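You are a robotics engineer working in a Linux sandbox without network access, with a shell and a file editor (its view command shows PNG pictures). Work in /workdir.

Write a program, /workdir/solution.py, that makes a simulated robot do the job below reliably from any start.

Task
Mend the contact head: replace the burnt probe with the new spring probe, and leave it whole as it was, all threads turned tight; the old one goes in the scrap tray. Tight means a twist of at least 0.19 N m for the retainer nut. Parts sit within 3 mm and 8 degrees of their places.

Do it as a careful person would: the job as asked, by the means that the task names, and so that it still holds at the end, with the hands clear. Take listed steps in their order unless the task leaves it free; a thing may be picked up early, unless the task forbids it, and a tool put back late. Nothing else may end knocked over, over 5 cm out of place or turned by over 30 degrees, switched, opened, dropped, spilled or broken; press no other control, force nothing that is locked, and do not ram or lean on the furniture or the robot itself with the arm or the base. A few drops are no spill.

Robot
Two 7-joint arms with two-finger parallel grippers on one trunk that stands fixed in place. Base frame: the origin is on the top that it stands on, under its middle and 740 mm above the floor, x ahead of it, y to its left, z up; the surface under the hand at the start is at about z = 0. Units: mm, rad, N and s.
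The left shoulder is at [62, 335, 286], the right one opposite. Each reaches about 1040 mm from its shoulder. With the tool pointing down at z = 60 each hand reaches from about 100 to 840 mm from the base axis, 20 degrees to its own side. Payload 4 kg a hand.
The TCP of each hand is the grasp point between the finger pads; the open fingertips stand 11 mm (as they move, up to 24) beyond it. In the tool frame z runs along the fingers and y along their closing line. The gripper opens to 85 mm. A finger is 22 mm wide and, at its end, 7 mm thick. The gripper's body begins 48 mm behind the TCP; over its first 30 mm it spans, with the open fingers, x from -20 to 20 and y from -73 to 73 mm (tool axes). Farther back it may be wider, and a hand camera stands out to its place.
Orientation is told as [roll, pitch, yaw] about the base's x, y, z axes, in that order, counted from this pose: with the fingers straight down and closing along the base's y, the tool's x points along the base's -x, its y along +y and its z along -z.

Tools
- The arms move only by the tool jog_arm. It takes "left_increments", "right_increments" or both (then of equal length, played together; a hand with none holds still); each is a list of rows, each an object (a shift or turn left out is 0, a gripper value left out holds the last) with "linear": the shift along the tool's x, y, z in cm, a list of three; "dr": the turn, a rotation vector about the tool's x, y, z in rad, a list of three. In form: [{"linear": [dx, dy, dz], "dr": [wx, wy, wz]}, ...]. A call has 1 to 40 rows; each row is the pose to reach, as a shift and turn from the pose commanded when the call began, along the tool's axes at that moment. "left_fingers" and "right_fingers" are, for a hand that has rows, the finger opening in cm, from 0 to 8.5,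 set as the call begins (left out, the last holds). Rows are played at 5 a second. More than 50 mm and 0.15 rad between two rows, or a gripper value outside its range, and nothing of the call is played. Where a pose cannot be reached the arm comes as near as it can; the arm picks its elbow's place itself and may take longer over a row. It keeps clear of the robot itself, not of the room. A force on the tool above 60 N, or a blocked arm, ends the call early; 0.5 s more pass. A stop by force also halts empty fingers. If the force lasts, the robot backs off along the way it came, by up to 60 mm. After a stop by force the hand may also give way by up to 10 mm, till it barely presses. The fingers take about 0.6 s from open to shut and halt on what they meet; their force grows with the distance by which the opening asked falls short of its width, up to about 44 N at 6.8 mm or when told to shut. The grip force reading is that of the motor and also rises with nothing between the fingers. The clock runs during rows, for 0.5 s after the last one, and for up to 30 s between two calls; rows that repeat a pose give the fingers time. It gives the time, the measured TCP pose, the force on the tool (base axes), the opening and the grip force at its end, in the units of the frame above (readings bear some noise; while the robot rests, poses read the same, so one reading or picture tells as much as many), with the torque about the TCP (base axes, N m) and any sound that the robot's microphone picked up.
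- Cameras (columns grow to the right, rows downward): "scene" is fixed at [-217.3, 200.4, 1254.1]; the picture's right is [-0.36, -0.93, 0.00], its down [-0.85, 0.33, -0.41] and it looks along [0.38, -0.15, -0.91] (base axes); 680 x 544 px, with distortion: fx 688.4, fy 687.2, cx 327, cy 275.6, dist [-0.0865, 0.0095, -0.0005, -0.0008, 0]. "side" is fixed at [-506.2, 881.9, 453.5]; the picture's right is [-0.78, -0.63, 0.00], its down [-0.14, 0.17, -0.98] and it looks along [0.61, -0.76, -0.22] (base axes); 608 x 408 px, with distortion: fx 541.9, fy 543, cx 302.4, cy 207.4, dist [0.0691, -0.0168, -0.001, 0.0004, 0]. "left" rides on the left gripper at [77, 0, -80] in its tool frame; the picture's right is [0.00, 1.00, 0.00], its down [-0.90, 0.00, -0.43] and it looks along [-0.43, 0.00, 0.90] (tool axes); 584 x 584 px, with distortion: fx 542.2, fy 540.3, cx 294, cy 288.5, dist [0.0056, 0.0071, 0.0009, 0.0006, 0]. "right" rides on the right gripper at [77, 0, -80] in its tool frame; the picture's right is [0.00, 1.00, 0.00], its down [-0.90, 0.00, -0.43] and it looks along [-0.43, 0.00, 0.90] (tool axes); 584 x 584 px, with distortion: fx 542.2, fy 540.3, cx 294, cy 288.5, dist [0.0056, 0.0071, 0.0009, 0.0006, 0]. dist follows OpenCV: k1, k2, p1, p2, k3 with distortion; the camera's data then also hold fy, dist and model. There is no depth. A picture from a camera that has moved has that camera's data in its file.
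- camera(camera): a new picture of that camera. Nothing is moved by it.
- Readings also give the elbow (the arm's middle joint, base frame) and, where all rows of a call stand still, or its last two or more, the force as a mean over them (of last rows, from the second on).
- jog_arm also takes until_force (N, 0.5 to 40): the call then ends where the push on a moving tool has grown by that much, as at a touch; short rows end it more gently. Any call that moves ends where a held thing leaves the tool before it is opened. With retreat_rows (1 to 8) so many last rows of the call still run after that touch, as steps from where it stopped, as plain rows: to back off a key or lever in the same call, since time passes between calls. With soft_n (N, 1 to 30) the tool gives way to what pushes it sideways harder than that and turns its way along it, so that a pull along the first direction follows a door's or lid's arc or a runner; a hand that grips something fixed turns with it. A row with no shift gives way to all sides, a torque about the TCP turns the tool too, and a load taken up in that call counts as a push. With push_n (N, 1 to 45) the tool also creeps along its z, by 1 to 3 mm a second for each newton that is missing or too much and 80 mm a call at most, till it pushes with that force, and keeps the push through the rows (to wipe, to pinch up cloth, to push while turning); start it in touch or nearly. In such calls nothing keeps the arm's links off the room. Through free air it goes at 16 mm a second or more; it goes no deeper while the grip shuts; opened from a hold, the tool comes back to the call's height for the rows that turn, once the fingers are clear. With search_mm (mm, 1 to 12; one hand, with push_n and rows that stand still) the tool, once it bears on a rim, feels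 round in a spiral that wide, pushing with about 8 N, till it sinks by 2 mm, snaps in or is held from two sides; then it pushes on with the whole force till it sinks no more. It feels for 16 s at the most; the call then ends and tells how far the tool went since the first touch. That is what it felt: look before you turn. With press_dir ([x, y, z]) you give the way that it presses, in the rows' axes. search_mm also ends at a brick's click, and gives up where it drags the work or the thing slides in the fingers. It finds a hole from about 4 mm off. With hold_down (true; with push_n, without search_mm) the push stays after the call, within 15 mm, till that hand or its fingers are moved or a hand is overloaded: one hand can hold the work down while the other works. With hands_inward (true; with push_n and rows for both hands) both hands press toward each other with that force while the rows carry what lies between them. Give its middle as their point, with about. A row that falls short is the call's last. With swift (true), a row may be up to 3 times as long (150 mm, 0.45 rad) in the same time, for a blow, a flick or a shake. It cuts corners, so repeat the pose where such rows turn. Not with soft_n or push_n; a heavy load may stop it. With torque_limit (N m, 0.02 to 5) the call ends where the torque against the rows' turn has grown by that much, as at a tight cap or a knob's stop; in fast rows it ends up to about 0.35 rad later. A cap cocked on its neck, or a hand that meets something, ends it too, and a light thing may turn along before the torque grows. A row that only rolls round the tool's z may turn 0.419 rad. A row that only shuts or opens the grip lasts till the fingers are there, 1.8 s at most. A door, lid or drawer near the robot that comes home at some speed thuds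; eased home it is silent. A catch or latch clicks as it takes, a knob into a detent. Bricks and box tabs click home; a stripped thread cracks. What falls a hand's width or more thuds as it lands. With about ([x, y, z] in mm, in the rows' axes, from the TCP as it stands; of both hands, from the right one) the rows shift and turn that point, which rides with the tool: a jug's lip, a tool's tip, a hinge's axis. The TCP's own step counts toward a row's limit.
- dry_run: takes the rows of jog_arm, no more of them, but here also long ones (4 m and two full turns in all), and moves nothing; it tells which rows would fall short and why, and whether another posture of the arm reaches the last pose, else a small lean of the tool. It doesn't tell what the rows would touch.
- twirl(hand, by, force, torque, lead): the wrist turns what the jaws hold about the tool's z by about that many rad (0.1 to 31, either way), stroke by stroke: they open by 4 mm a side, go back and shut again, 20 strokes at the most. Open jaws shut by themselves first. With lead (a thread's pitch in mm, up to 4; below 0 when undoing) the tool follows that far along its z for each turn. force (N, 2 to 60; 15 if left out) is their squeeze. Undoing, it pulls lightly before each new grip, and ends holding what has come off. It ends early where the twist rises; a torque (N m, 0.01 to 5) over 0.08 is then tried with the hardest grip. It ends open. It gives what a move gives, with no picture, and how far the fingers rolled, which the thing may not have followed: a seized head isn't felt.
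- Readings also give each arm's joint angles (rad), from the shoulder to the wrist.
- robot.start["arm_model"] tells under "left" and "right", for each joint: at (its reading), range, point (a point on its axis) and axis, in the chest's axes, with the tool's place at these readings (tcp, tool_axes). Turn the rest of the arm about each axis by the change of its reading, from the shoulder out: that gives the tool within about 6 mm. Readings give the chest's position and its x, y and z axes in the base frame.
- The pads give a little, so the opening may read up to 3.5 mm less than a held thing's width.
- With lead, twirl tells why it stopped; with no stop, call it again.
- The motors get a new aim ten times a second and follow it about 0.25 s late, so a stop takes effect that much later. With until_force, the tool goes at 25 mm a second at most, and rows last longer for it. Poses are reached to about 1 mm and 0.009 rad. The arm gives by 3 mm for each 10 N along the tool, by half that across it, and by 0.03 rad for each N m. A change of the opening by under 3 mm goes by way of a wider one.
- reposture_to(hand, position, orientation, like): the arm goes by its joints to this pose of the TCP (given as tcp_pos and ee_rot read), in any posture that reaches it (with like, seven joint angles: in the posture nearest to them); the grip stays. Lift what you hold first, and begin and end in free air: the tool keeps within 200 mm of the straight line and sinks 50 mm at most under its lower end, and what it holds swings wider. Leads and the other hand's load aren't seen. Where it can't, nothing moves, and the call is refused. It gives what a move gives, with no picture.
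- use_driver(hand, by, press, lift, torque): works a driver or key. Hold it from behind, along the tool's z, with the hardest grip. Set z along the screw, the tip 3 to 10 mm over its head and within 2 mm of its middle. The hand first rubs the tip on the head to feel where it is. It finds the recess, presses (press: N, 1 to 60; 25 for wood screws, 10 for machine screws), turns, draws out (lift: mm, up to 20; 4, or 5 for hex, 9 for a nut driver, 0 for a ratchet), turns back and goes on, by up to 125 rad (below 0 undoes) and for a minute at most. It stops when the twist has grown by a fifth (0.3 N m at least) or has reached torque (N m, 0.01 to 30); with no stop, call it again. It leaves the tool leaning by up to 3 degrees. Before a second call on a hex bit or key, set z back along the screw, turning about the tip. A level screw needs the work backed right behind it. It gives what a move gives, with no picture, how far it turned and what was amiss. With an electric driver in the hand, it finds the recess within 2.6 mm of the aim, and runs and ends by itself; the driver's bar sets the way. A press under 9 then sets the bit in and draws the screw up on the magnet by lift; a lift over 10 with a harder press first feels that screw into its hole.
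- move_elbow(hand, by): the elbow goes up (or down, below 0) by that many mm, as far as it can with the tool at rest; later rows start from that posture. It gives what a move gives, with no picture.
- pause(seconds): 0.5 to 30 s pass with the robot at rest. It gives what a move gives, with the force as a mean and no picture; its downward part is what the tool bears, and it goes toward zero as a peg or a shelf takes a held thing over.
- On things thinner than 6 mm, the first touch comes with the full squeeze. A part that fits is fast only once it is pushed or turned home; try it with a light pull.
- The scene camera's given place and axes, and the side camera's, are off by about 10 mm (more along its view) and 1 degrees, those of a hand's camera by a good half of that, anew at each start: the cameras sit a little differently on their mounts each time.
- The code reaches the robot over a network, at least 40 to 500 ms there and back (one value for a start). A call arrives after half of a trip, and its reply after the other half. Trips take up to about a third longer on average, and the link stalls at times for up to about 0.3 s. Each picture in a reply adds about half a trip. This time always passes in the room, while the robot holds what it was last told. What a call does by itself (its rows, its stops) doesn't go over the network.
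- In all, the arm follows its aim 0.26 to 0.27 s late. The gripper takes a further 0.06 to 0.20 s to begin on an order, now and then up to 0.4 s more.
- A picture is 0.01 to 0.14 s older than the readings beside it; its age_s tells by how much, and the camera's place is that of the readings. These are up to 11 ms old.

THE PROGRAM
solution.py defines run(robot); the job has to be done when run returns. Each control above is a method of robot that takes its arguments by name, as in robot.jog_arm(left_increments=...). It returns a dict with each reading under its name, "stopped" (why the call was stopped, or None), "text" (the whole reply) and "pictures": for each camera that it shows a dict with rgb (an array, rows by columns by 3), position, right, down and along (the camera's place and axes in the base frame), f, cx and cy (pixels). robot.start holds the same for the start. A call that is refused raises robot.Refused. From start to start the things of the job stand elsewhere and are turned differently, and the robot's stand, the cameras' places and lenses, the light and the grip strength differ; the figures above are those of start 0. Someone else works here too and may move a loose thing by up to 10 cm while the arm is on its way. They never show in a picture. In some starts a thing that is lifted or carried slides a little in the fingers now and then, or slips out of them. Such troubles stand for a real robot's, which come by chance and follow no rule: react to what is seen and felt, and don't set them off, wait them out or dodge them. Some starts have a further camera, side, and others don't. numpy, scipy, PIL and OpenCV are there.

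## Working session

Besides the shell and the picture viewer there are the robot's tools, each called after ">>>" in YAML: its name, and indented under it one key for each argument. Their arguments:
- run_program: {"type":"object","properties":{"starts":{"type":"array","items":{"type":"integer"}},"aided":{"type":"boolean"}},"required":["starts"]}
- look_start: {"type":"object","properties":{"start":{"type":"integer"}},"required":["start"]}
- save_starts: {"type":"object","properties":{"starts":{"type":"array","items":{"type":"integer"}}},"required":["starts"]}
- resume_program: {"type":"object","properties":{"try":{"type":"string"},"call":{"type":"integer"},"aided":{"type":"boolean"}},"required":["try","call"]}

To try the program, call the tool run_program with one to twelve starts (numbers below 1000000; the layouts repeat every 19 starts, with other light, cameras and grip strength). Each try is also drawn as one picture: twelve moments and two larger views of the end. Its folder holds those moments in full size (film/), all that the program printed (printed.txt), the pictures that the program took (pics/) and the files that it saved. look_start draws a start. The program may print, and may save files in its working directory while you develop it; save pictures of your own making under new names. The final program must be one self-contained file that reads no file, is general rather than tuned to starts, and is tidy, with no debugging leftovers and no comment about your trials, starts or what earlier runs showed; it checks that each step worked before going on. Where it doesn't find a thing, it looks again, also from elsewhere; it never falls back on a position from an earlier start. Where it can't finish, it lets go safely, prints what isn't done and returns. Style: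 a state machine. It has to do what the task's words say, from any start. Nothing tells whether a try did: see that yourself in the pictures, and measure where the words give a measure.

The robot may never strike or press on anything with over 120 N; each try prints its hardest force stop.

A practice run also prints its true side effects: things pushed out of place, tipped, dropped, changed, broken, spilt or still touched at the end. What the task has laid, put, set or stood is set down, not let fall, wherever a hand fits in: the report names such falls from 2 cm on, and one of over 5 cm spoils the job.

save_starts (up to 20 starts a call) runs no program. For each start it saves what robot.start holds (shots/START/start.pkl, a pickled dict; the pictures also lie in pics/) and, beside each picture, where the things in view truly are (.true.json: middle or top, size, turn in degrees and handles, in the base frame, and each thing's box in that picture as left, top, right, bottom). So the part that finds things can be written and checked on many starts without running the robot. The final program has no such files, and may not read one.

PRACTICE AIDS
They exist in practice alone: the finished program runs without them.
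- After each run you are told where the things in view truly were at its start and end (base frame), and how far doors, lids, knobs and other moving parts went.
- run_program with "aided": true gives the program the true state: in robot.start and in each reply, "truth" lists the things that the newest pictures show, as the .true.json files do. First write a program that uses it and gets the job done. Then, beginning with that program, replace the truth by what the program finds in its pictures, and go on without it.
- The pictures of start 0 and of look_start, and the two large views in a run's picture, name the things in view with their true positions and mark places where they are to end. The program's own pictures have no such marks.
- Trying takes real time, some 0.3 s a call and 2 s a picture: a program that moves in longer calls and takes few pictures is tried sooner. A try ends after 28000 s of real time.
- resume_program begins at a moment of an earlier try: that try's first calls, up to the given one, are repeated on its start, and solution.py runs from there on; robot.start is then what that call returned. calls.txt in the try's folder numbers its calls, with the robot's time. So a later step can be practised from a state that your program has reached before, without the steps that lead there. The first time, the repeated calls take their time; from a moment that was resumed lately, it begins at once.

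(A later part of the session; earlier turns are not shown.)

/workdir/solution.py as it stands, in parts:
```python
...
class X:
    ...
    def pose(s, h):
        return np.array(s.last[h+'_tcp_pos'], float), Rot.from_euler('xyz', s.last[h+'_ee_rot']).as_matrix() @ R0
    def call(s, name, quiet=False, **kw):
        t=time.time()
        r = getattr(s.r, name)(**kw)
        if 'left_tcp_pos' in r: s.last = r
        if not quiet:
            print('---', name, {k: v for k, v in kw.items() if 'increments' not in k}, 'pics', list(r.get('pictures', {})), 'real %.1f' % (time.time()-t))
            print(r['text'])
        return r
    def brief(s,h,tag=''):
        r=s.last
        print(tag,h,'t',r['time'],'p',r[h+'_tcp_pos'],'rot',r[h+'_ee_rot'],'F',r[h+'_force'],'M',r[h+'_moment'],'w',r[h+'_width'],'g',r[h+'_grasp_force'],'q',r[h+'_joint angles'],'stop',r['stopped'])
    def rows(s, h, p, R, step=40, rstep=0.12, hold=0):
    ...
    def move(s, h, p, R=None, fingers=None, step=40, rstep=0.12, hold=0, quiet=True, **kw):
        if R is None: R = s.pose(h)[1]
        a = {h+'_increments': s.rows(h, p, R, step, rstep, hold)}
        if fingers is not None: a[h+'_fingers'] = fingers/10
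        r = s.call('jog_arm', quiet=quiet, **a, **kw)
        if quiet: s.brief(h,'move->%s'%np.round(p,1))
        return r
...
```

View /workdir/v/m.png

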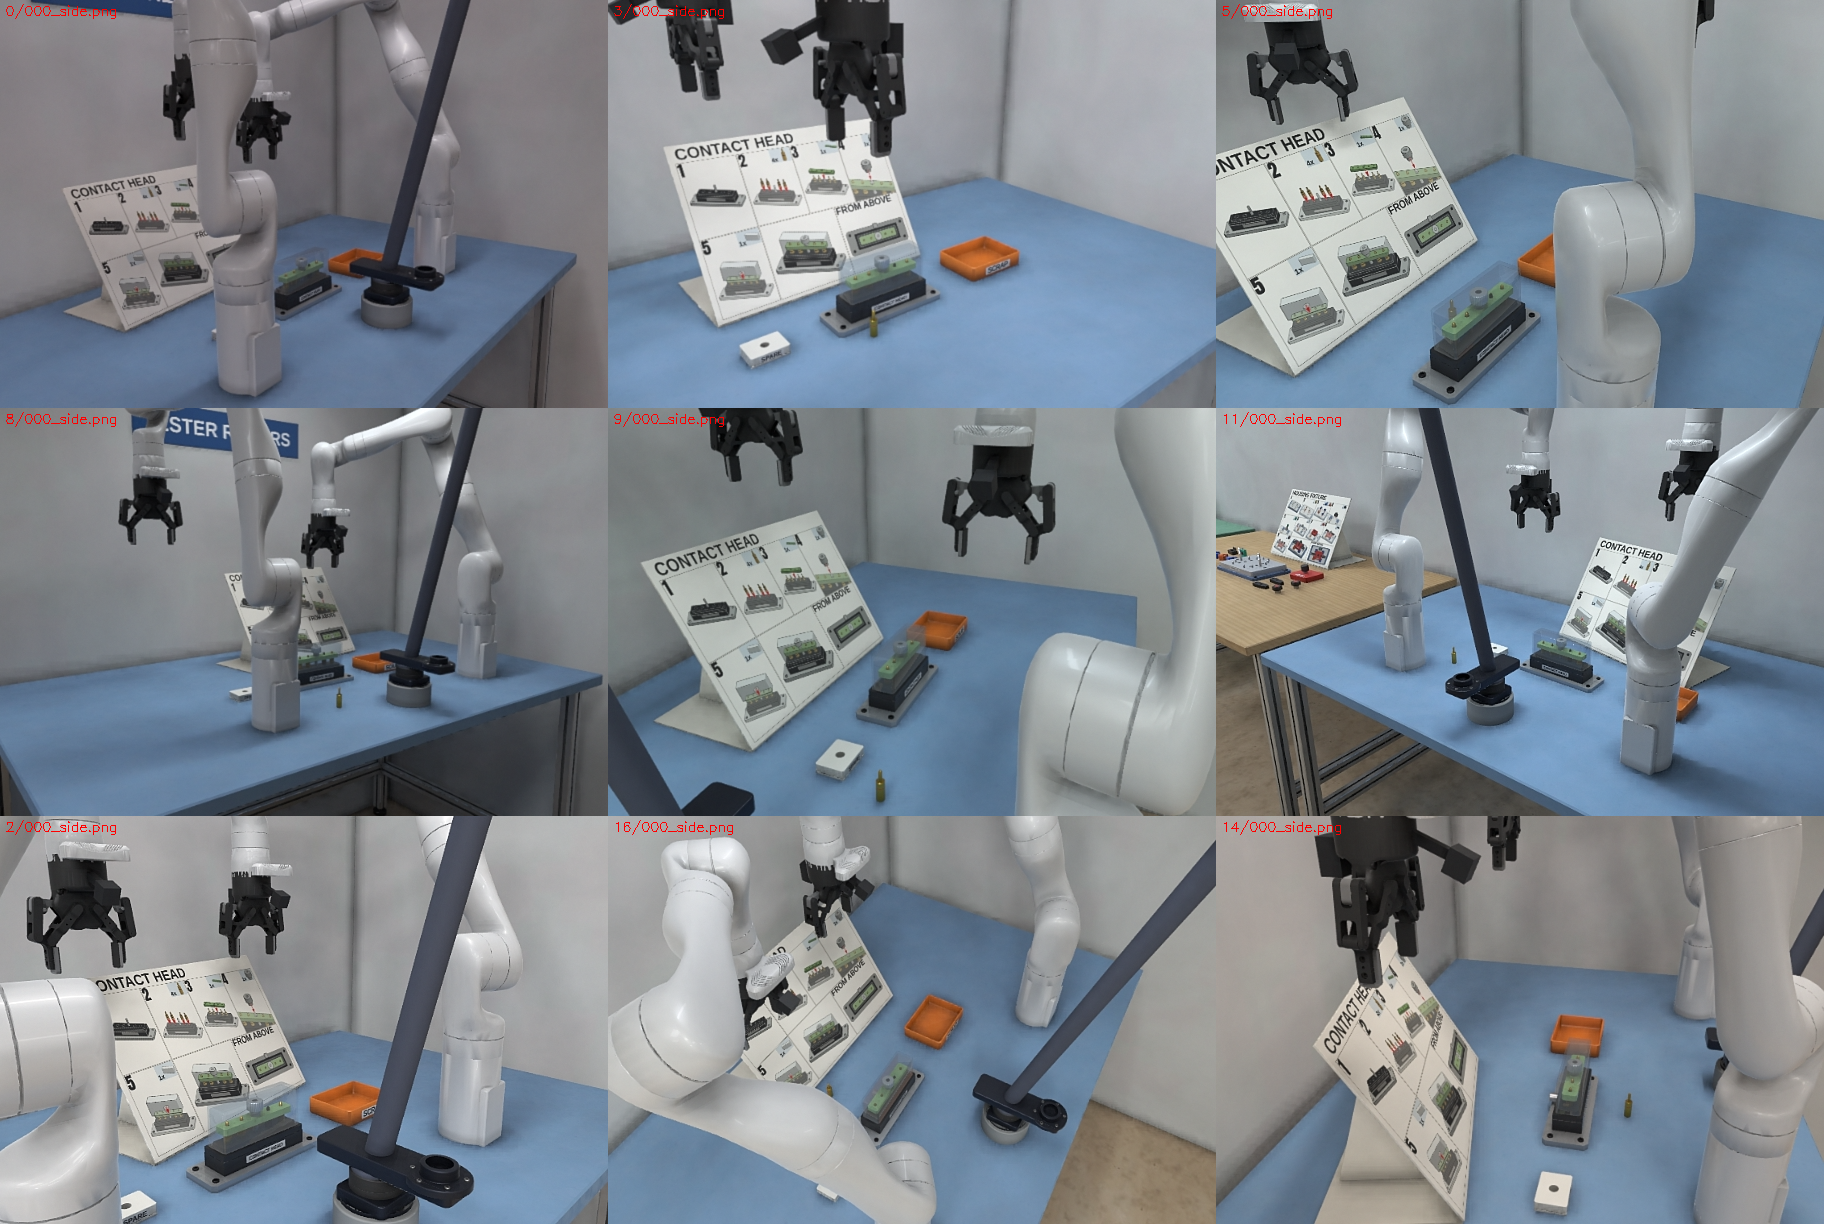

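```bash
cd /workdir/src; cat > a_base.py <<'E'
"""Mend the contact head: swap its burnt probe for the new one and close it again.

Units are mm, rad and N. A pose is a 4 x 4 matrix in the base frame, whose
z = 0 is the bench top. A part's own frame has its origin in the middle of its
underside, x along its length and z up. A stance is a tool pose with a level
closing line, given as (x, y, z, heading, tilt): the heading is the side on
which the hand camera stands, and the tilt swings the fingers toward that side.
"""
import itertools

import cv2
import numpy as np
from scipy.optimize import least_squares, minimize
from scipy.spatial.transform import Rotation


class Trouble(Exception):
    """A step did not work."""


# ---------------------------------------------------------------- geometry

def frame(x=0.0, y=0.0, z=0.0, yaw=0.0, pitch=0.0, roll=0.0):
    """The pose at (x, y, z), turned about z, then its own y, then its own x."""
    pose = np.eye(4)
    pose[:3, :3] = Rotation.from_euler('ZYX', [yaw, pitch, roll]).as_matrix()
    pose[:3, 3] = x, y, z
    return pose


def moved(pose, points):
    return np.asarray(points, float) @ pose[:3, :3].T + pose[:3, 3]


def inverse(pose):
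    return np.linalg.inv(pose)


def wrap(angle, period=2 * np.pi):
    return (angle + period / 2) % period - period / 2


def yaw_of(pose):
    return np.arctan2(pose[1, 0], pose[0, 0])


def length(vectors):
    return np.linalg.norm(vectors, axis=-1)


def tool_poses(stances):
    """The tool's pose for each stance."""
    stances = np.asarray(stances, float)
    ch, sh = np.cos(stances[..., 3]), np.sin(stances[..., 3])
    ct, st = np.cos(stances[..., 4]), np.sin(stances[..., 4])
    poses = np.zeros(stances.shape[:-1] + (4, 4))
    poses[..., :3, 0] = np.stack([ch * ct, sh * ct, st], -1)
    poses[..., :2, 1] = np.stack([sh, -ch], -1)
    poses[..., :3, 2] = np.stack([ch * st, sh * st, -ct], -1)
    poses[..., :3, 3] = stances[..., :3]
    poses[..., 3, 3] = 1
    return poses


def stance_of(pose):
    """The stance nearest to a tool pose."""
    return np.r_[pose[:3, 3], np.arctan2(pose[0, 1], -pose[1, 1]),
                 np.arctan2(pose[2, 0], -pose[2, 2])]


def raised(stances, by):
    return np.asarray(stances, float) + np.array([0, 0, by, 0, 0])


E
cat > e_arm.py <<'E'
# ---------------------------------------------------------------- arms

READING_AXES = np.diag([-1.0, 1.0, -1.0])   # the tool's axes where its turn reads zero
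WIDE_OPEN = 85.0


class Arm:
    """One arm: its readings, its reach and its moves."""

    def __init__(self, robot, side):
        self.robot, self.side = robot, side
        start, model = robot.start, robot.start['arm_model'][side]
        chest = np.eye(4)
        chest[:3, :3] = np.transpose(start['chest axes'])
        chest[:3, 3] = start['chest position']
        self.model_joints = np.array(model['at'])
        self.limits = np.array(model['range']).T
        self.points = moved(chest, model['point'])
        self.axes = np.array(model['axis']) @ chest[:3, :3].T
        self.axes /= length(self.axes)[:, None]
        self.model_tool = np.eye(4)
        self.model_tool[:3, :3] = np.transpose(model['tool_axes'])
        self.model_tool[:3, 3] = model['tcp']
        self.model_tool = chest @ self.model_tool
        self.shoulder = np.r_[self.points[0, :2], self.points[1, 2]]
        self.upper, self.fore, self.hand = length(np.diff(
            [*self.points[[1, 3, 5]], self.model_tool[:3, 3]], axis=0))
        self.roll_sense = np.sign(self.axes[6] @ self.model_tool[:3, 2])
        self.read(start)
        self.aim = self.pose.copy()
        self.opening = self.width
        self.home = raised(self.stance, max(0.0, 380 - self.stance[2]))
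        self.mount = inverse(self.pose) @ camera_pose(start['pictures'][side])
        self.calibrated = False
        self.parked = False

    def read(self, reply):
        side = self.side
        self.pose = np.eye(4)
        self.pose[:3, :3] = Rotation.from_euler('xyz', reply[side + '_ee_rot']).as_matrix() @ READING_AXES
        self.pose[:3, 3] = reply[side + '_tcp_pos']
        self.stance = stance_of(self.pose)
        self.width = reply[side + '_width']
        self.force = np.array(reply.get(side + '_mean force', reply[side + '_force']))
        self.moment = np.array(reply[side + '_moment'])
        self.joints = np.array(reply[side + '_joint angles'])
        self.elbow = np.array(reply[side + '_elbow'])

    def call(self, control, **arguments):
        reply = getattr(self.robot, control)(**arguments)
        self.read(reply)
        return reply

    def look(self):
        picture = self.robot.camera(camera=self.side)['pictures'][self.side]
        return View(picture, self)

    # Reach

    def links(self, stances):
        """Elbow and wrist for each stance with the elbow up, and whether the arm gets there."""
        poses = tool_poses(stances)
        along = poses[..., :3, 2]
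        wrist = poses[..., :3, 3] - self.hand * along
        span = wrist - self.shoulder
        reach, radius = length(span), np.maximum(length(span[..., :2]), 1)
        cosine = (self.upper ** 2 + reach ** 2 - self.fore ** 2) / (2 * self.upper * reach)
        rise = np.arctan2(span[..., 2], radius) + np.arccos(np.clip(cosine, -1, 1))
        elbow = self.shoulder + self.upper * np.concatenate(
            [span[..., :2] * (np.cos(rise) / radius)[..., None], np.sin(rise)[..., None]], -1)
        forearm = np.einsum('...i,...ij->...j', wrist - elbow, poses[..., :3, :3]) / self.fore
        bend = np.arccos(np.clip(forearm[..., 2], -1, 1))
        roll = np.arctan2(forearm[..., 1], forearm[..., 0])
        slack = np.minimum.reduce([(reach - 256) / 100, (722 - reach) / 100, (radius - 180) / 100,
                                   (length(poses[..., :2, 3] - self.shoulder[:2]) - 150) / 100,
                                   1.92 - bend, bend - 0.3, 2.5 - np.abs(roll)])
        return elbow, wrist, slack

    def azimuth(self, points):
        points = np.asarray(points)
        return np.arctan2(points[..., 1] - self.shoulder[1], points[..., 0] - self.shoulder[0])

    def chain(self, joints):
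        """The tool's pose, the elbow and the wrist at these joint angles."""
        poses = [np.eye(4)]
        for point, axis, turn in zip(self.points, self.axes, joints - self.model_joints):
            step = np.eye(4)
            step[:3, :3] = Rotation.from_rotvec(axis * turn).as_matrix()
            step[:3, 3] = point - step[:3, :3] @ point
            poses.append(poses[-1] @ step)
        return poses[7] @ self.model_tool, moved(poses[3], self.points[3]), moved(poses[5], self.points[5])

    def posture(self, stance):
        """Joint angles that reach a stance with the elbow up."""
        goal, azimuth = tool_poses(stance), self.azimuth(stance)

        def misfit(joints):
            error = inverse(goal) @ self.chain(joints)[0]
            return np.r_[error[:3, 3], 300 * Rotation.from_matrix(error[:3, :3]).as_rotvec(), 30 * joints[2]]

        guess = [azimuth * self.axes[0, 2], 0.3, 0, 1.6, 0, 1.3, -self.roll_sense * wrap(stance[3] - azimuth)]
        return least_squares(misfit, np.clip(guess, *(0.95 * self.limits)), bounds=self.limits).x

    def route(self, goal, height, arc):
        """Stances that lead across at this height, from over the aim to over the goal."""
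        start = stance_of(self.aim)
        rolled = -self.roll_sense * self.joints[6]
        twists = rolled + wrap(start[3] - self.azimuth(start) - rolled), wrap(goal[3] - self.azimuth(goal))
        count = int(max(length(goal[:2] - start[:2]) / 20, abs(twists[1] - twists[0]) / 0.1)) + 3
        path = np.linspace(start, goal, count)
        path[:, 2] = height
        if arc:
            radii = np.linspace(*length(path[[0, -1], :2] - self.shoulder[:2]), count)
            angles = np.linspace(*self.azimuth(path[[0, -1]]), count)
            path[:, :2] = self.shoulder[:2] + radii[:, None] * np.c_[np.cos(angles), np.sin(angles)]
        path[:, 3] = self.azimuth(path) + np.linspace(*twists, count)
        return path

    # Moves

    def rows(self, poses):
        steps = inverse(self.aim) @ np.asarray(poses)
        return [{'linear': (step[:3, 3] / 10).tolist(),
                 'dr': Rotation.from_matrix(step[:3, :3]).as_rotvec().tolist()} for step in steps]

    def play(self, poses, opening=None, **options):
        """Play tool poses as rows; gives the reply of the last call."""
        for first in range(0, len(poses), 40):
            batch = poses[first:first + 40]
            if opening is not None:
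                self.opening = opening
                options[self.side + '_fingers'] = opening / 10
            reply = self.call('jog_arm', **{self.side + '_increments': self.rows(batch)}, **options)
            self.aim = np.array(self.pose if reply['stopped'] else batch[-1])
            if reply['stopped']:
                break
        return reply

    def follow(self, legs, step=40.0, **options):
        """Go along lists of stances in rows of about this length, pausing at the end of each."""
        poses = []
        for leg in legs:
            leg = np.array(leg, float)
            leg[:, 3] = np.unwrap(leg[:, 3])
            change = np.diff(leg, axis=0)
            effort = np.r_[0, np.cumsum(np.maximum(length(change[:, :3]) / step, length(change[:, 3:]) / 0.13))]
            if effort[-1] > 1e-3 or leg is legs[-1]:
                marks = np.linspace(0, effort[-1], int(effort[-1]) + 2)
                rows = np.transpose([np.interp(marks, effort, column) for column in leg.T])
                poses += [*tool_poses(rows[1:]), tool_poses(leg[-1])]
        return self.play(poses or [tool_poses(legs[-1][-1])], **options)

    def line(self, goal, step=40.0, **options):
        return self.follow([[stance_of(self.aim), goal]], step, **options)

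    def fingers(self, opening):
        return self.play([self.aim], opening)

    def reposture(self, pose, joints):
        turn = Rotation.from_matrix(pose[:3, :3] @ READING_AXES).as_euler('xyz')
        reply = self.call('reposture_to', hand=self.side, position=pose[:3, 3].tolist(),
                          orientation=turn.tolist(), like=np.asarray(joints).tolist())
        self.aim = np.array(self.pose if reply['stopped'] else pose)
        if reply['stopped']:
            raise Trouble(f'the {self.side} arm was stopped: {reply["stopped"]}')

    def rise(self):
        """Go straight up to the height at which the arm started its work."""
        start = stance_of(self.aim)
        self.line(raised(start, max(0.0, self.home[2] - start[2])))

    def park(self):
        """Hold the hand high over the way from the shoulder to where it stood."""
        if not self.parked:
            self.rise()
            joints = np.array([self.azimuth(self.home) * self.axes[0, 2], 0, 0, 0.4, 0, 1.9, self.joints[6]])
            self.reposture(self.chain(joints)[0], joints)
            self.parked = True

    def ready(self):
        """Bring the hand over its starting place with the elbow up and the wrist in mid range."""
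        if not self.parked:
            self.rise()
        stance = np.r_[self.home[:3], self.azimuth(self.home), 0]
        self.reposture(tool_poses(stance), self.posture(stance))
        self.parked = False


E
cat > /tmp/c_view0.py <<'E'
def camera_pose(picture):
    pose = np.eye(4)
    pose[:3, :3] = Rotation.from_matrix(np.transpose([picture[k] for k in ('right', 'down', 'along')])).as_matrix()
    pose[:3, 3] = picture['position']
    return pose
E
cat > /tmp/x1.py <<'E'
import pickle, time
np.set_printoptions(precision=3, suppress=True, linewidth=200)
def run(robot):
    t0=time.time()
    print('wall', t0)
    L,R=Arm(robot,'left'),Arm(robot,'right')
    def show(a,tag):
        print(tag, a.side,'pose',a.stance,'aim',stance_of(a.aim),'q',a.joints,'elbow',a.elbow)
    L.park(); show(L,'park')
    R.ready(); show(R,'ready')
    r=robot.camera(camera='scene')
    if 'side' in robot.start['pictures']: robot.camera(camera='side')
    s=stance_of(R.aim)
    for ax,st in ((0,0.25),(2,0.25),(3,0.002),(4,0.002)):
        for k in range(10):
            s[ax]+=st
            r=R.play([tool_poses(s)]); print(ax,k,r['time'],R.pose[:3,3],r['right_ee_rot'],'err',R.stance-s)
    for k in range(6):
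        r=R.play([tool_poses(s)]); print('same',k,r['time'],R.pose[:3,3],r['right_ee_rot'],'err',R.stance-s)
    for k in range(6):
        r=R.play([tool_poses(s+[10,0,0,0,0]),tool_poses(s),tool_poses(s),tool_poses(s)]); print('back',k,r['time'],R.pose[:3,3],r['right_ee_rot'],'err',R.stance-s)
    print('wall', time.time(), time.time()-t0)
E
cat a_base.py /tmp/c_view0.py e_arm.py /tmp/x1.py > ../solution.py
```

```text
(no output)
```

>>> run_program:
  starts: [13,9,5]
  aided: true

```text
start 13: the program ran to its end; ended at 61 s after 58 calls; force stops 0; side effects: none; picture: runs/009_start13/film.png
truly, at the start (base frame, mm): spring probe middle [190.0, 82.0, 55.0], turned -90.0 degrees; spring probe middle [190.0, 56.0, 55.0], turned -90.0 degrees; spring probe middle [286.0, 175.0, 23.0], turned -156.0 degrees; spring probe middle [190.0, -22.0, 55.0], turned -90.0 degrees; probe retainer middle [190.0, 30.0, 67.0], turned -90.0 degrees; retainer nut middle [190.0, 30.0, 83.0], turned -90.0 degrees; probe guard middle [190.0, 30.0, 71.0], turned -90.0 degrees; burnt probe middle [190.0, 4.0, 55.0], turned -90.0 degrees; scrap tray top [210.0, -220.0, 4.0], turned -90.0 degrees; leaflet middle [479.0, -21.0, 133.0], turned -89.0 degrees; scrap tray middle [210.0, -220.0, 15.0], turned -90.0 degrees; spares block middle [190.0, 240.0, 8.0], turned -90.0 degrees
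truly, at the end (base frame, mm): spring probe middle [190.0, 82.0, 55.0], turned -90.0 degrees; spring probe middle [190.0, 56.0, 55.0], turned -90.0 degrees; spring probe middle [286.0, 175.0, 23.0], turned -156.0 degrees; spring probe middle [190.0, -22.0, 55.0], turned -90.0 degrees; probe retainer middle [190.0, 30.0, 67.0], turned -90.0 degrees; retainer nut middle [190.0, 30.0, 83.0], turned -90.0 degrees; probe guard middle [190.0, 30.0, 71.0], turned -90.0 degrees; burnt probe middle [190.0, 4.0, 55.0], turned -90.0 degrees; scrap tray top [210.0, -220.0, 4.0], turned -90.0 degrees; leaflet middle [479.0, -21.0, 133.0], turned -89.0 degrees; scrap tray middle [210.0, -220.0, 15.0], turned -90.0 degrees
   -0.6   -0.003 -0.002]
3 7 38.2 [ 436.  -152.7  381.9] [0.0, -0.002, -2.688] err [-0.1    0.2   -0.6   -0.005 -0.002]
3 8 39.0 [ 436.1 -152.7  381.8] [0.0, -0.002, -2.679] err [ 0.     0.2   -0.7    0.002 -0.002]
3 9 39.8 [ 436.  -152.7  381.8] [0.0, -0.002, -2.679] err [-0.1    0.2   -0.7   -0.    -0.002]
4 0 40.6 [ 436.1 -152.7  381.8] [0.0, -0.002, -2.679] err [ 0.     0.2   -0.7   -0.    -0.004]
4 1 41.4 [ 436.  -152.7  381.8] [0.0, -0.002, -2.679] err [-0.1    0.2   -0.7   -0.    -0.006]
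4 2 42.1 [ 435.8 -152.8  381.8] [-0.005, 0.003, -2.679] err [-0.3    0.1   -0.7   -0.    -0.003]
4 3 42.9 [ 435.8 -152.8  381.9] [0.002, 0.01, -2.679] err [-0.3    0.1   -0.6   -0.     0.002]
4 4 43.7 [ 435.9 -152.8  381.9] [0.002, 0.01, -2.679] err [-0.2  0.1 -0.6 -0.   0. ]
4 5 44.5 [ 435.9 -152.7  381.8] [0.002, 0.01, -2.679] err [-0.2    0.2   -0.7   -0.    -0.002]
4 6 45.3 [ 435.9 -152.8  381.8] [0.002, 0.01, -2.679] err [-0.2    0.1   -0.7   -0.    -0.004]
4 7 46.1 [ 436.  -152.8  381.9] [-0.004, 0.017, -2.679] err [-0.1    0.1   -0.6   -0.     0.001]
4 8 46.9 [ 435.8 -152.8  381.8] [-0.004, 0.017, -2.679] err [-0.3    0.1   -0.7   -0.    -0.001]
4 9 47.6 [ 435.8 -152.9  381.8] [-0.004, 0.017, -2.679] err [-0.3    0.    -0.7   -0.    -0.003]
same 0 48.4 [ 435.8 -152.8  381.8] [-0.004, 0.017, -2.679] err [-0.3    0.1   -0.7   -0.    -0.003]
same 1 49.2 [ 435.8 -152.8  381.8] [-0.004, 0.017, -2.679] err [-0.3    0.1   -0.7   -0.    -0.003]
same 2 50.2 [ 435.8 -152.8  381.8] [-0.004, 0.017, -2.679] err [-0.3    0.1   -0.7   -0.    -0.003]
same 3 51.0 [ 435.8 -152.9  381.8] [-0.004, 0.017, -2.679] err [-0.3    0.    -0.7   -0.    -0.003]
same 4 51.8 [ 435.8 -152.8  381.8] [-0.004, 0.017, -2.679] err [-0.3    0.1   -0.7   -0.    -0.003]
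same 5 52.6 [ 435.8 -152.8  381.8] [-0.004, 0.017, -2.679] err [-0.3    0.1   -0.7   -0.    -0.003]
back 0 54.0 [ 435.9 -153.7  381.7] [-0.004, 0.017, -2.679] err [-0.2   -0.8   -0.8   -0.    -0.003]
back 1 55.4 [ 435.7 -153.2  381.6] [-0.004, 0.017, -2.679] err [-0.4   -0.3   -0.9   -0.    -0.003]
back 2 56.8 [ 435.9 -152.9  382.1] [-0.004, 0.017, -2.679] err [-0.2    0.    -0.4   -0.    -0.003]
back 3 58.2 [ 435.4 -152.2  381.7] [-0.004, 0.017, -2.679] err [-0.7    0.7   -0.8   -0.    -0.003]
back 4 59.6 [ 435.5 -152.9  382.4] [-0.004, 0.017, -2.679] err [-0.6    0.    -0.1   -0.    -0.003]
back 5 61.0 [ 435.8 -152.6  382. ] [-0.004, 0.017, -2.679] err [-0.3    0.3   -0.5   -0.    -0.003]
wall 1797879970.1038911 53.08969807624817

start 9: the program ran to its end; ended at 72 s after 58 calls; force stops 0; side effects: none; picture: runs/009_start9/film.png
truly, at the start (base frame, mm): spring probe middle [418.0, -10.0, 55.0], turned 0.0 degrees; spring probe middle [444.0, -10.0, 55.0], turned 0.0 degrees; spring probe middle [219.0, -92.0, 23.0], turned 57.0 degrees; spring probe middle [522.0, -10.0, 55.0], turned 0.0 degrees; probe retainer middle [470.0, -10.0, 67.0], turned 0.0 degrees; retainer nut middle [470.0, -10.0, 83.0], turned 0.0 degrees; probe guard middle [470.0, -10.0, 71.0], turned 0.0 degrees; burnt probe middle [496.0, -10.0, 55.0], turned 0.0 degrees; scrap tray top [720.0, 10.0, 4.0], turned 0.0 degrees; leaflet middle [445.0, 209.0, 133.0], turned -1.0 degrees; spares block middle [260.0, -10.0, 8.0], turned 0.0 degrees; scrap tray middle [720.0, 10.0, 15.0], turned 0.0 degrees
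truly, at the end (base frame, mm): spring probe middle [418.0, -10.0, 55.0], turned 0.0 degrees; spring probe middle [444.0, -10.0, 55.0], turned 0.0 degrees; spring probe middle [219.0, -92.0, 23.0], turned 57.0 degrees; spring probe middle [522.0, -10.0, 55.0], turned 0.0 degrees; probe retainer middle [470.0, -10.0, 67.0], turned 0.0 degrees; retainer nut middle [470.0, -10.0, 83.0], turned 0.0 degrees; probe guard middle [470.0, -10.0, 71.0], turned 0.0 degrees; burnt probe middle [496.0, -10.0, 55.0], turned 0.0 degrees; scrap tray top [720.0, 10.0, 4.0], turned 0.0 degrees; spares block middle [260.0, -10.0, 8.0], turned 0.0 degrees
-0.005 -0.002]
3 7 43.8 [ 429.7 -170.2  382. ] [0.002, -0.002, -2.721] err [-0.3   -0.4   -0.5   -0.007 -0.002]
3 8 44.8 [ 429.7 -170.2  382. ] [0.004, -0.002, -2.712] err [-0.3   -0.4   -0.5    0.    -0.002]
3 9 45.8 [ 429.7 -170.2  382. ] [0.002, -0.002, -2.712] err [-0.3   -0.4   -0.5   -0.002 -0.002]
4 0 46.9 [ 429.7 -170.2  382. ] [0.002, -0.002, -2.712] err [-0.3   -0.4   -0.5   -0.002 -0.004]
4 1 47.9 [ 429.7 -170.2  382. ] [0.002, -0.002, -2.712] err [-0.3   -0.4   -0.5   -0.002 -0.006]
4 2 48.9 [ 429.6 -170.1  382.1] [-0.002, 0.003, -2.713] err [-0.4   -0.3   -0.4   -0.003 -0.003]
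4 3 49.9 [ 429.6 -170.1  382.6] [-0.002, 0.003, -2.711] err [-0.4   -0.3    0.1   -0.001 -0.005]
4 4 50.9 [ 430.5 -169.7  381.9] [0.002, 0.012, -2.711] err [ 0.5    0.1   -0.6   -0.001  0.002]
4 5 51.9 [ 430.4 -169.8  381.8] [0.002, 0.012, -2.711] err [ 0.4    0.    -0.7   -0.001  0.   ]
4 6 52.9 [ 430.4 -169.8  381.8] [0.002, 0.012, -2.711] err [ 0.4    0.    -0.7   -0.001 -0.002]
4 7 53.9 [ 430.4 -169.8  381.8] [0.002, 0.012, -2.711] err [ 0.4    0.    -0.7   -0.001 -0.004]
4 8 54.9 [ 430.4 -169.8  381.8] [0.002, 0.012, -2.711] err [ 0.4    0.    -0.7   -0.001 -0.006]
4 9 56.0 [ 429.5 -170.1  382.4] [0.004, 0.021, -2.711] err [-0.5   -0.3   -0.1   -0.001  0.001]
same 0 57.0 [ 429.6 -170.1  382.4] [0.004, 0.021, -2.711] err [-0.4   -0.3   -0.1   -0.001  0.001]
same 1 58.0 [ 429.6 -170.1  382.4] [0.004, 0.021, -2.711] err [-0.4   -0.3   -0.1   -0.001  0.001]
same 2 59.0 [ 429.6 -170.1  382.4] [0.004, 0.021, -2.711] err [-0.4   -0.3   -0.1   -0.001  0.001]
same 3 60.0 [ 429.6 -170.1  382.4] [0.004, 0.021, -2.711] err [-0.4   -0.3   -0.1   -0.001  0.001]
same 4 61.0 [ 429.6 -170.1  382.4] [0.004, 0.021, -2.711] err [-0.4   -0.3   -0.1   -0.001  0.001]
same 5 62.0 [ 429.6 -170.1  382.4] [0.004, 0.021, -2.711] err [-0.4   -0.3   -0.1   -0.001  0.001]
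back 0 63.6 [ 428.9 -169.4  382.6] [0.004, 0.021, -2.711] err [-1.1    0.4    0.1   -0.001  0.001]
back 1 65.2 [ 429.7 -170.4  383. ] [0.004, 0.021, -2.711] err [-0.3   -0.6    0.5   -0.001  0.001]
back 2 66.8 [ 429.8 -170.2  382.1] [0.004, 0.021, -2.711] err [-0.2   -0.4   -0.4   -0.001  0.001]
back 3 68.4 [ 430.1 -169.2  382.6] [0.004, 0.021, -2.711] err [ 0.1    0.6    0.1   -0.001  0.001]
back 4 70.0 [ 429.6 -169.4  382.1] [0.004, 0.021, -2.711] err [-0.4    0.4   -0.4   -0.001  0.001]
back 5 71.6 [ 430.1 -169.3  382.6] [0.004, 0.021, -2.711] err [ 0.1    0.5    0.1   -0.001  0.001]
wall 1797879977.6379244 61.31251311302185

start 5: the program ran to its end; ended at 73 s after 58 calls; force stops 0; side effects: none; picture: runs/009_start5/film.png
truly, at the start (base frame, mm): spring probe middle [253.0, -197.0, 55.0], turned -45.0 degrees; spring probe middle [272.0, -215.0, 55.0], turned -45.0 degrees; spring probe middle [351.0, -198.0, 23.0], turned -26.0 degrees; spring probe middle [327.0, -270.0, 55.0], turned -45.0 degrees; probe retainer middle [290.0, -233.0, 67.0], turned -45.0 degrees; retainer nut middle [290.0, -233.0, 83.0], turned -45.0 degrees; probe guard middle [290.0, -233.0, 71.0], turned -45.0 degrees; burnt probe middle [308.0, -252.0, 55.0], turned -45.0 degrees; scrap tray top [481.0, -396.0, 4.0], turned -45.0 degrees; leaflet middle [504.0, -53.0, 133.0], turned -41.0 degrees; scrap tray middle [481.0, -396.0, 15.0], turned -45.0 degrees
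truly, at the end (base frame, mm): spring probe middle [253.0, -197.0, 55.0], turned -45.0 degrees; spring probe middle [272.0, -215.0, 55.0], turned -45.0 degrees; spring probe middle [351.0, -198.0, 23.0], turned -26.0 degrees; spring probe middle [327.0, -270.0, 55.0], turned -45.0 degrees; probe retainer middle [290.0, -233.0, 67.0], turned -45.0 degrees; retainer nut middle [290.0, -233.0, 83.0], turned -45.0 degrees; probe guard middle [290.0, -233.0, 71.0], turned -45.0 degrees; burnt probe middle [308.0, -252.0, 55.0], turned -45.0 degrees; scrap tray top [481.0, -396.0, 4.0], turned -45.0 degrees; scrap tray middle [481.0, -396.0, 15.0], turned -45.0 degrees
2   -0.006 -0.004]
3 7 44.1 [ 389.7 -493.4  383.2] [-0.002, -0.004, 2.696] err [-0.5   -0.5   -0.1   -0.    -0.004]
3 8 45.2 [ 389.7 -493.4  383.2] [-0.002, -0.004, 2.696] err [-0.5   -0.5   -0.1   -0.002 -0.004]
3 9 46.2 [ 389.7 -493.3  382.3] [-0.002, -0.004, 2.696] err [-0.5   -0.4   -1.    -0.004 -0.004]
4 0 47.2 [ 389.6 -493.2  382.3] [-0.002, -0.004, 2.696] err [-0.6   -0.3   -1.    -0.004 -0.006]
4 1 48.2 [ 389.8 -493.6  383.1] [-0.002, 0.007, 2.696] err [-0.4   -0.7   -0.2   -0.004  0.003]
4 2 49.2 [ 389.9 -493.6  382.9] [-0.002, 0.005, 2.697] err [-0.3   -0.7   -0.4   -0.003 -0.001]
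4 3 50.3 [ 389.9 -493.6  383. ] [-0.002, 0.005, 2.697] err [-0.3   -0.7   -0.3   -0.003 -0.003]
4 4 51.3 [ 389.9 -493.6  383. ] [-0.002, 0.005, 2.697] err [-0.3   -0.7   -0.3   -0.003 -0.005]
4 5 52.5 [ 389.3 -493.3  381.7] [-0.002, 0.012, 2.696] err [-0.9   -0.4   -1.6   -0.004  0.   ]
4 6 53.6 [ 389.6 -493.4  382. ] [-0.002, 0.014, 2.697] err [-0.6   -0.5   -1.3   -0.003  0.   ]
4 7 54.6 [ 389.6 -493.4  382. ] [-0.002, 0.014, 2.697] err [-0.6   -0.5   -1.3   -0.003 -0.002]
4 8 55.6 [ 389.9 -492.3  382.9] [-0.002, 0.014, 2.697] err [-0.3    0.6   -0.4   -0.003 -0.004]
4 9 56.7 [ 389.8 -492.4  382.9] [-0.002, 0.014, 2.697] err [-0.4    0.5   -0.4   -0.003 -0.006]
same 0 57.8 [ 389.8 -492.4  382.9] [-0.002, 0.014, 2.697] err [-0.4    0.5   -0.4   -0.003 -0.006]
same 1 58.9 [ 389.8 -492.4  382.9] [-0.002, 0.014, 2.697] err [-0.4    0.5   -0.4   -0.003 -0.006]
same 2 60.0 [ 389.8 -492.4  382.9] [-0.002, 0.014, 2.697] err [-0.4    0.5   -0.4   -0.003 -0.006]
same 3 61.0 [ 389.8 -492.4  382.9] [-0.002, 0.014, 2.697] err [-0.4    0.5   -0.4   -0.003 -0.006]
same 4 62.0 [ 389.8 -492.4  382.9] [-0.002, 0.014, 2.697] err [-0.4    0.5   -0.4   -0.003 -0.006]
same 5 63.1 [ 389.8 -492.4  382.9] [-0.002, 0.014, 2.697] err [-0.4    0.5   -0.4   -0.003 -0.006]
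back 0 64.7 [ 389.9 -492.7  382.4] [-0.002, 0.021, 2.696] err [-0.3    0.2   -0.9   -0.004  0.001]
back 1 66.3 [ 389.5 -492.6  382.2] [-0.002, 0.023, 2.697] err [-0.7    0.3   -1.1   -0.003  0.003]
back 2 67.9 [ 389.5 -492.5  382.5] [-0.002, 0.021, 2.696] err [-0.7    0.4   -0.8   -0.004  0.001]
back 3 69.6 [ 389.8 -492.4  382.1] [-0.002, 0.023, 2.697] err [-0.4    0.5   -1.2   -0.003  0.003]
back 4 71.3 [ 390.  -492.9  382.8] [-0.002, 0.021, 2.698] err [-0.2    0.    -0.5   -0.002  0.001]
back 5 73.0 [ 390.2 -492.9  383.8] [-0.002, 0.021, 2.698] err [ 0.     0.     0.5   -0.002  0.001]
wall 1797879980.101102 63.98329782485962
```

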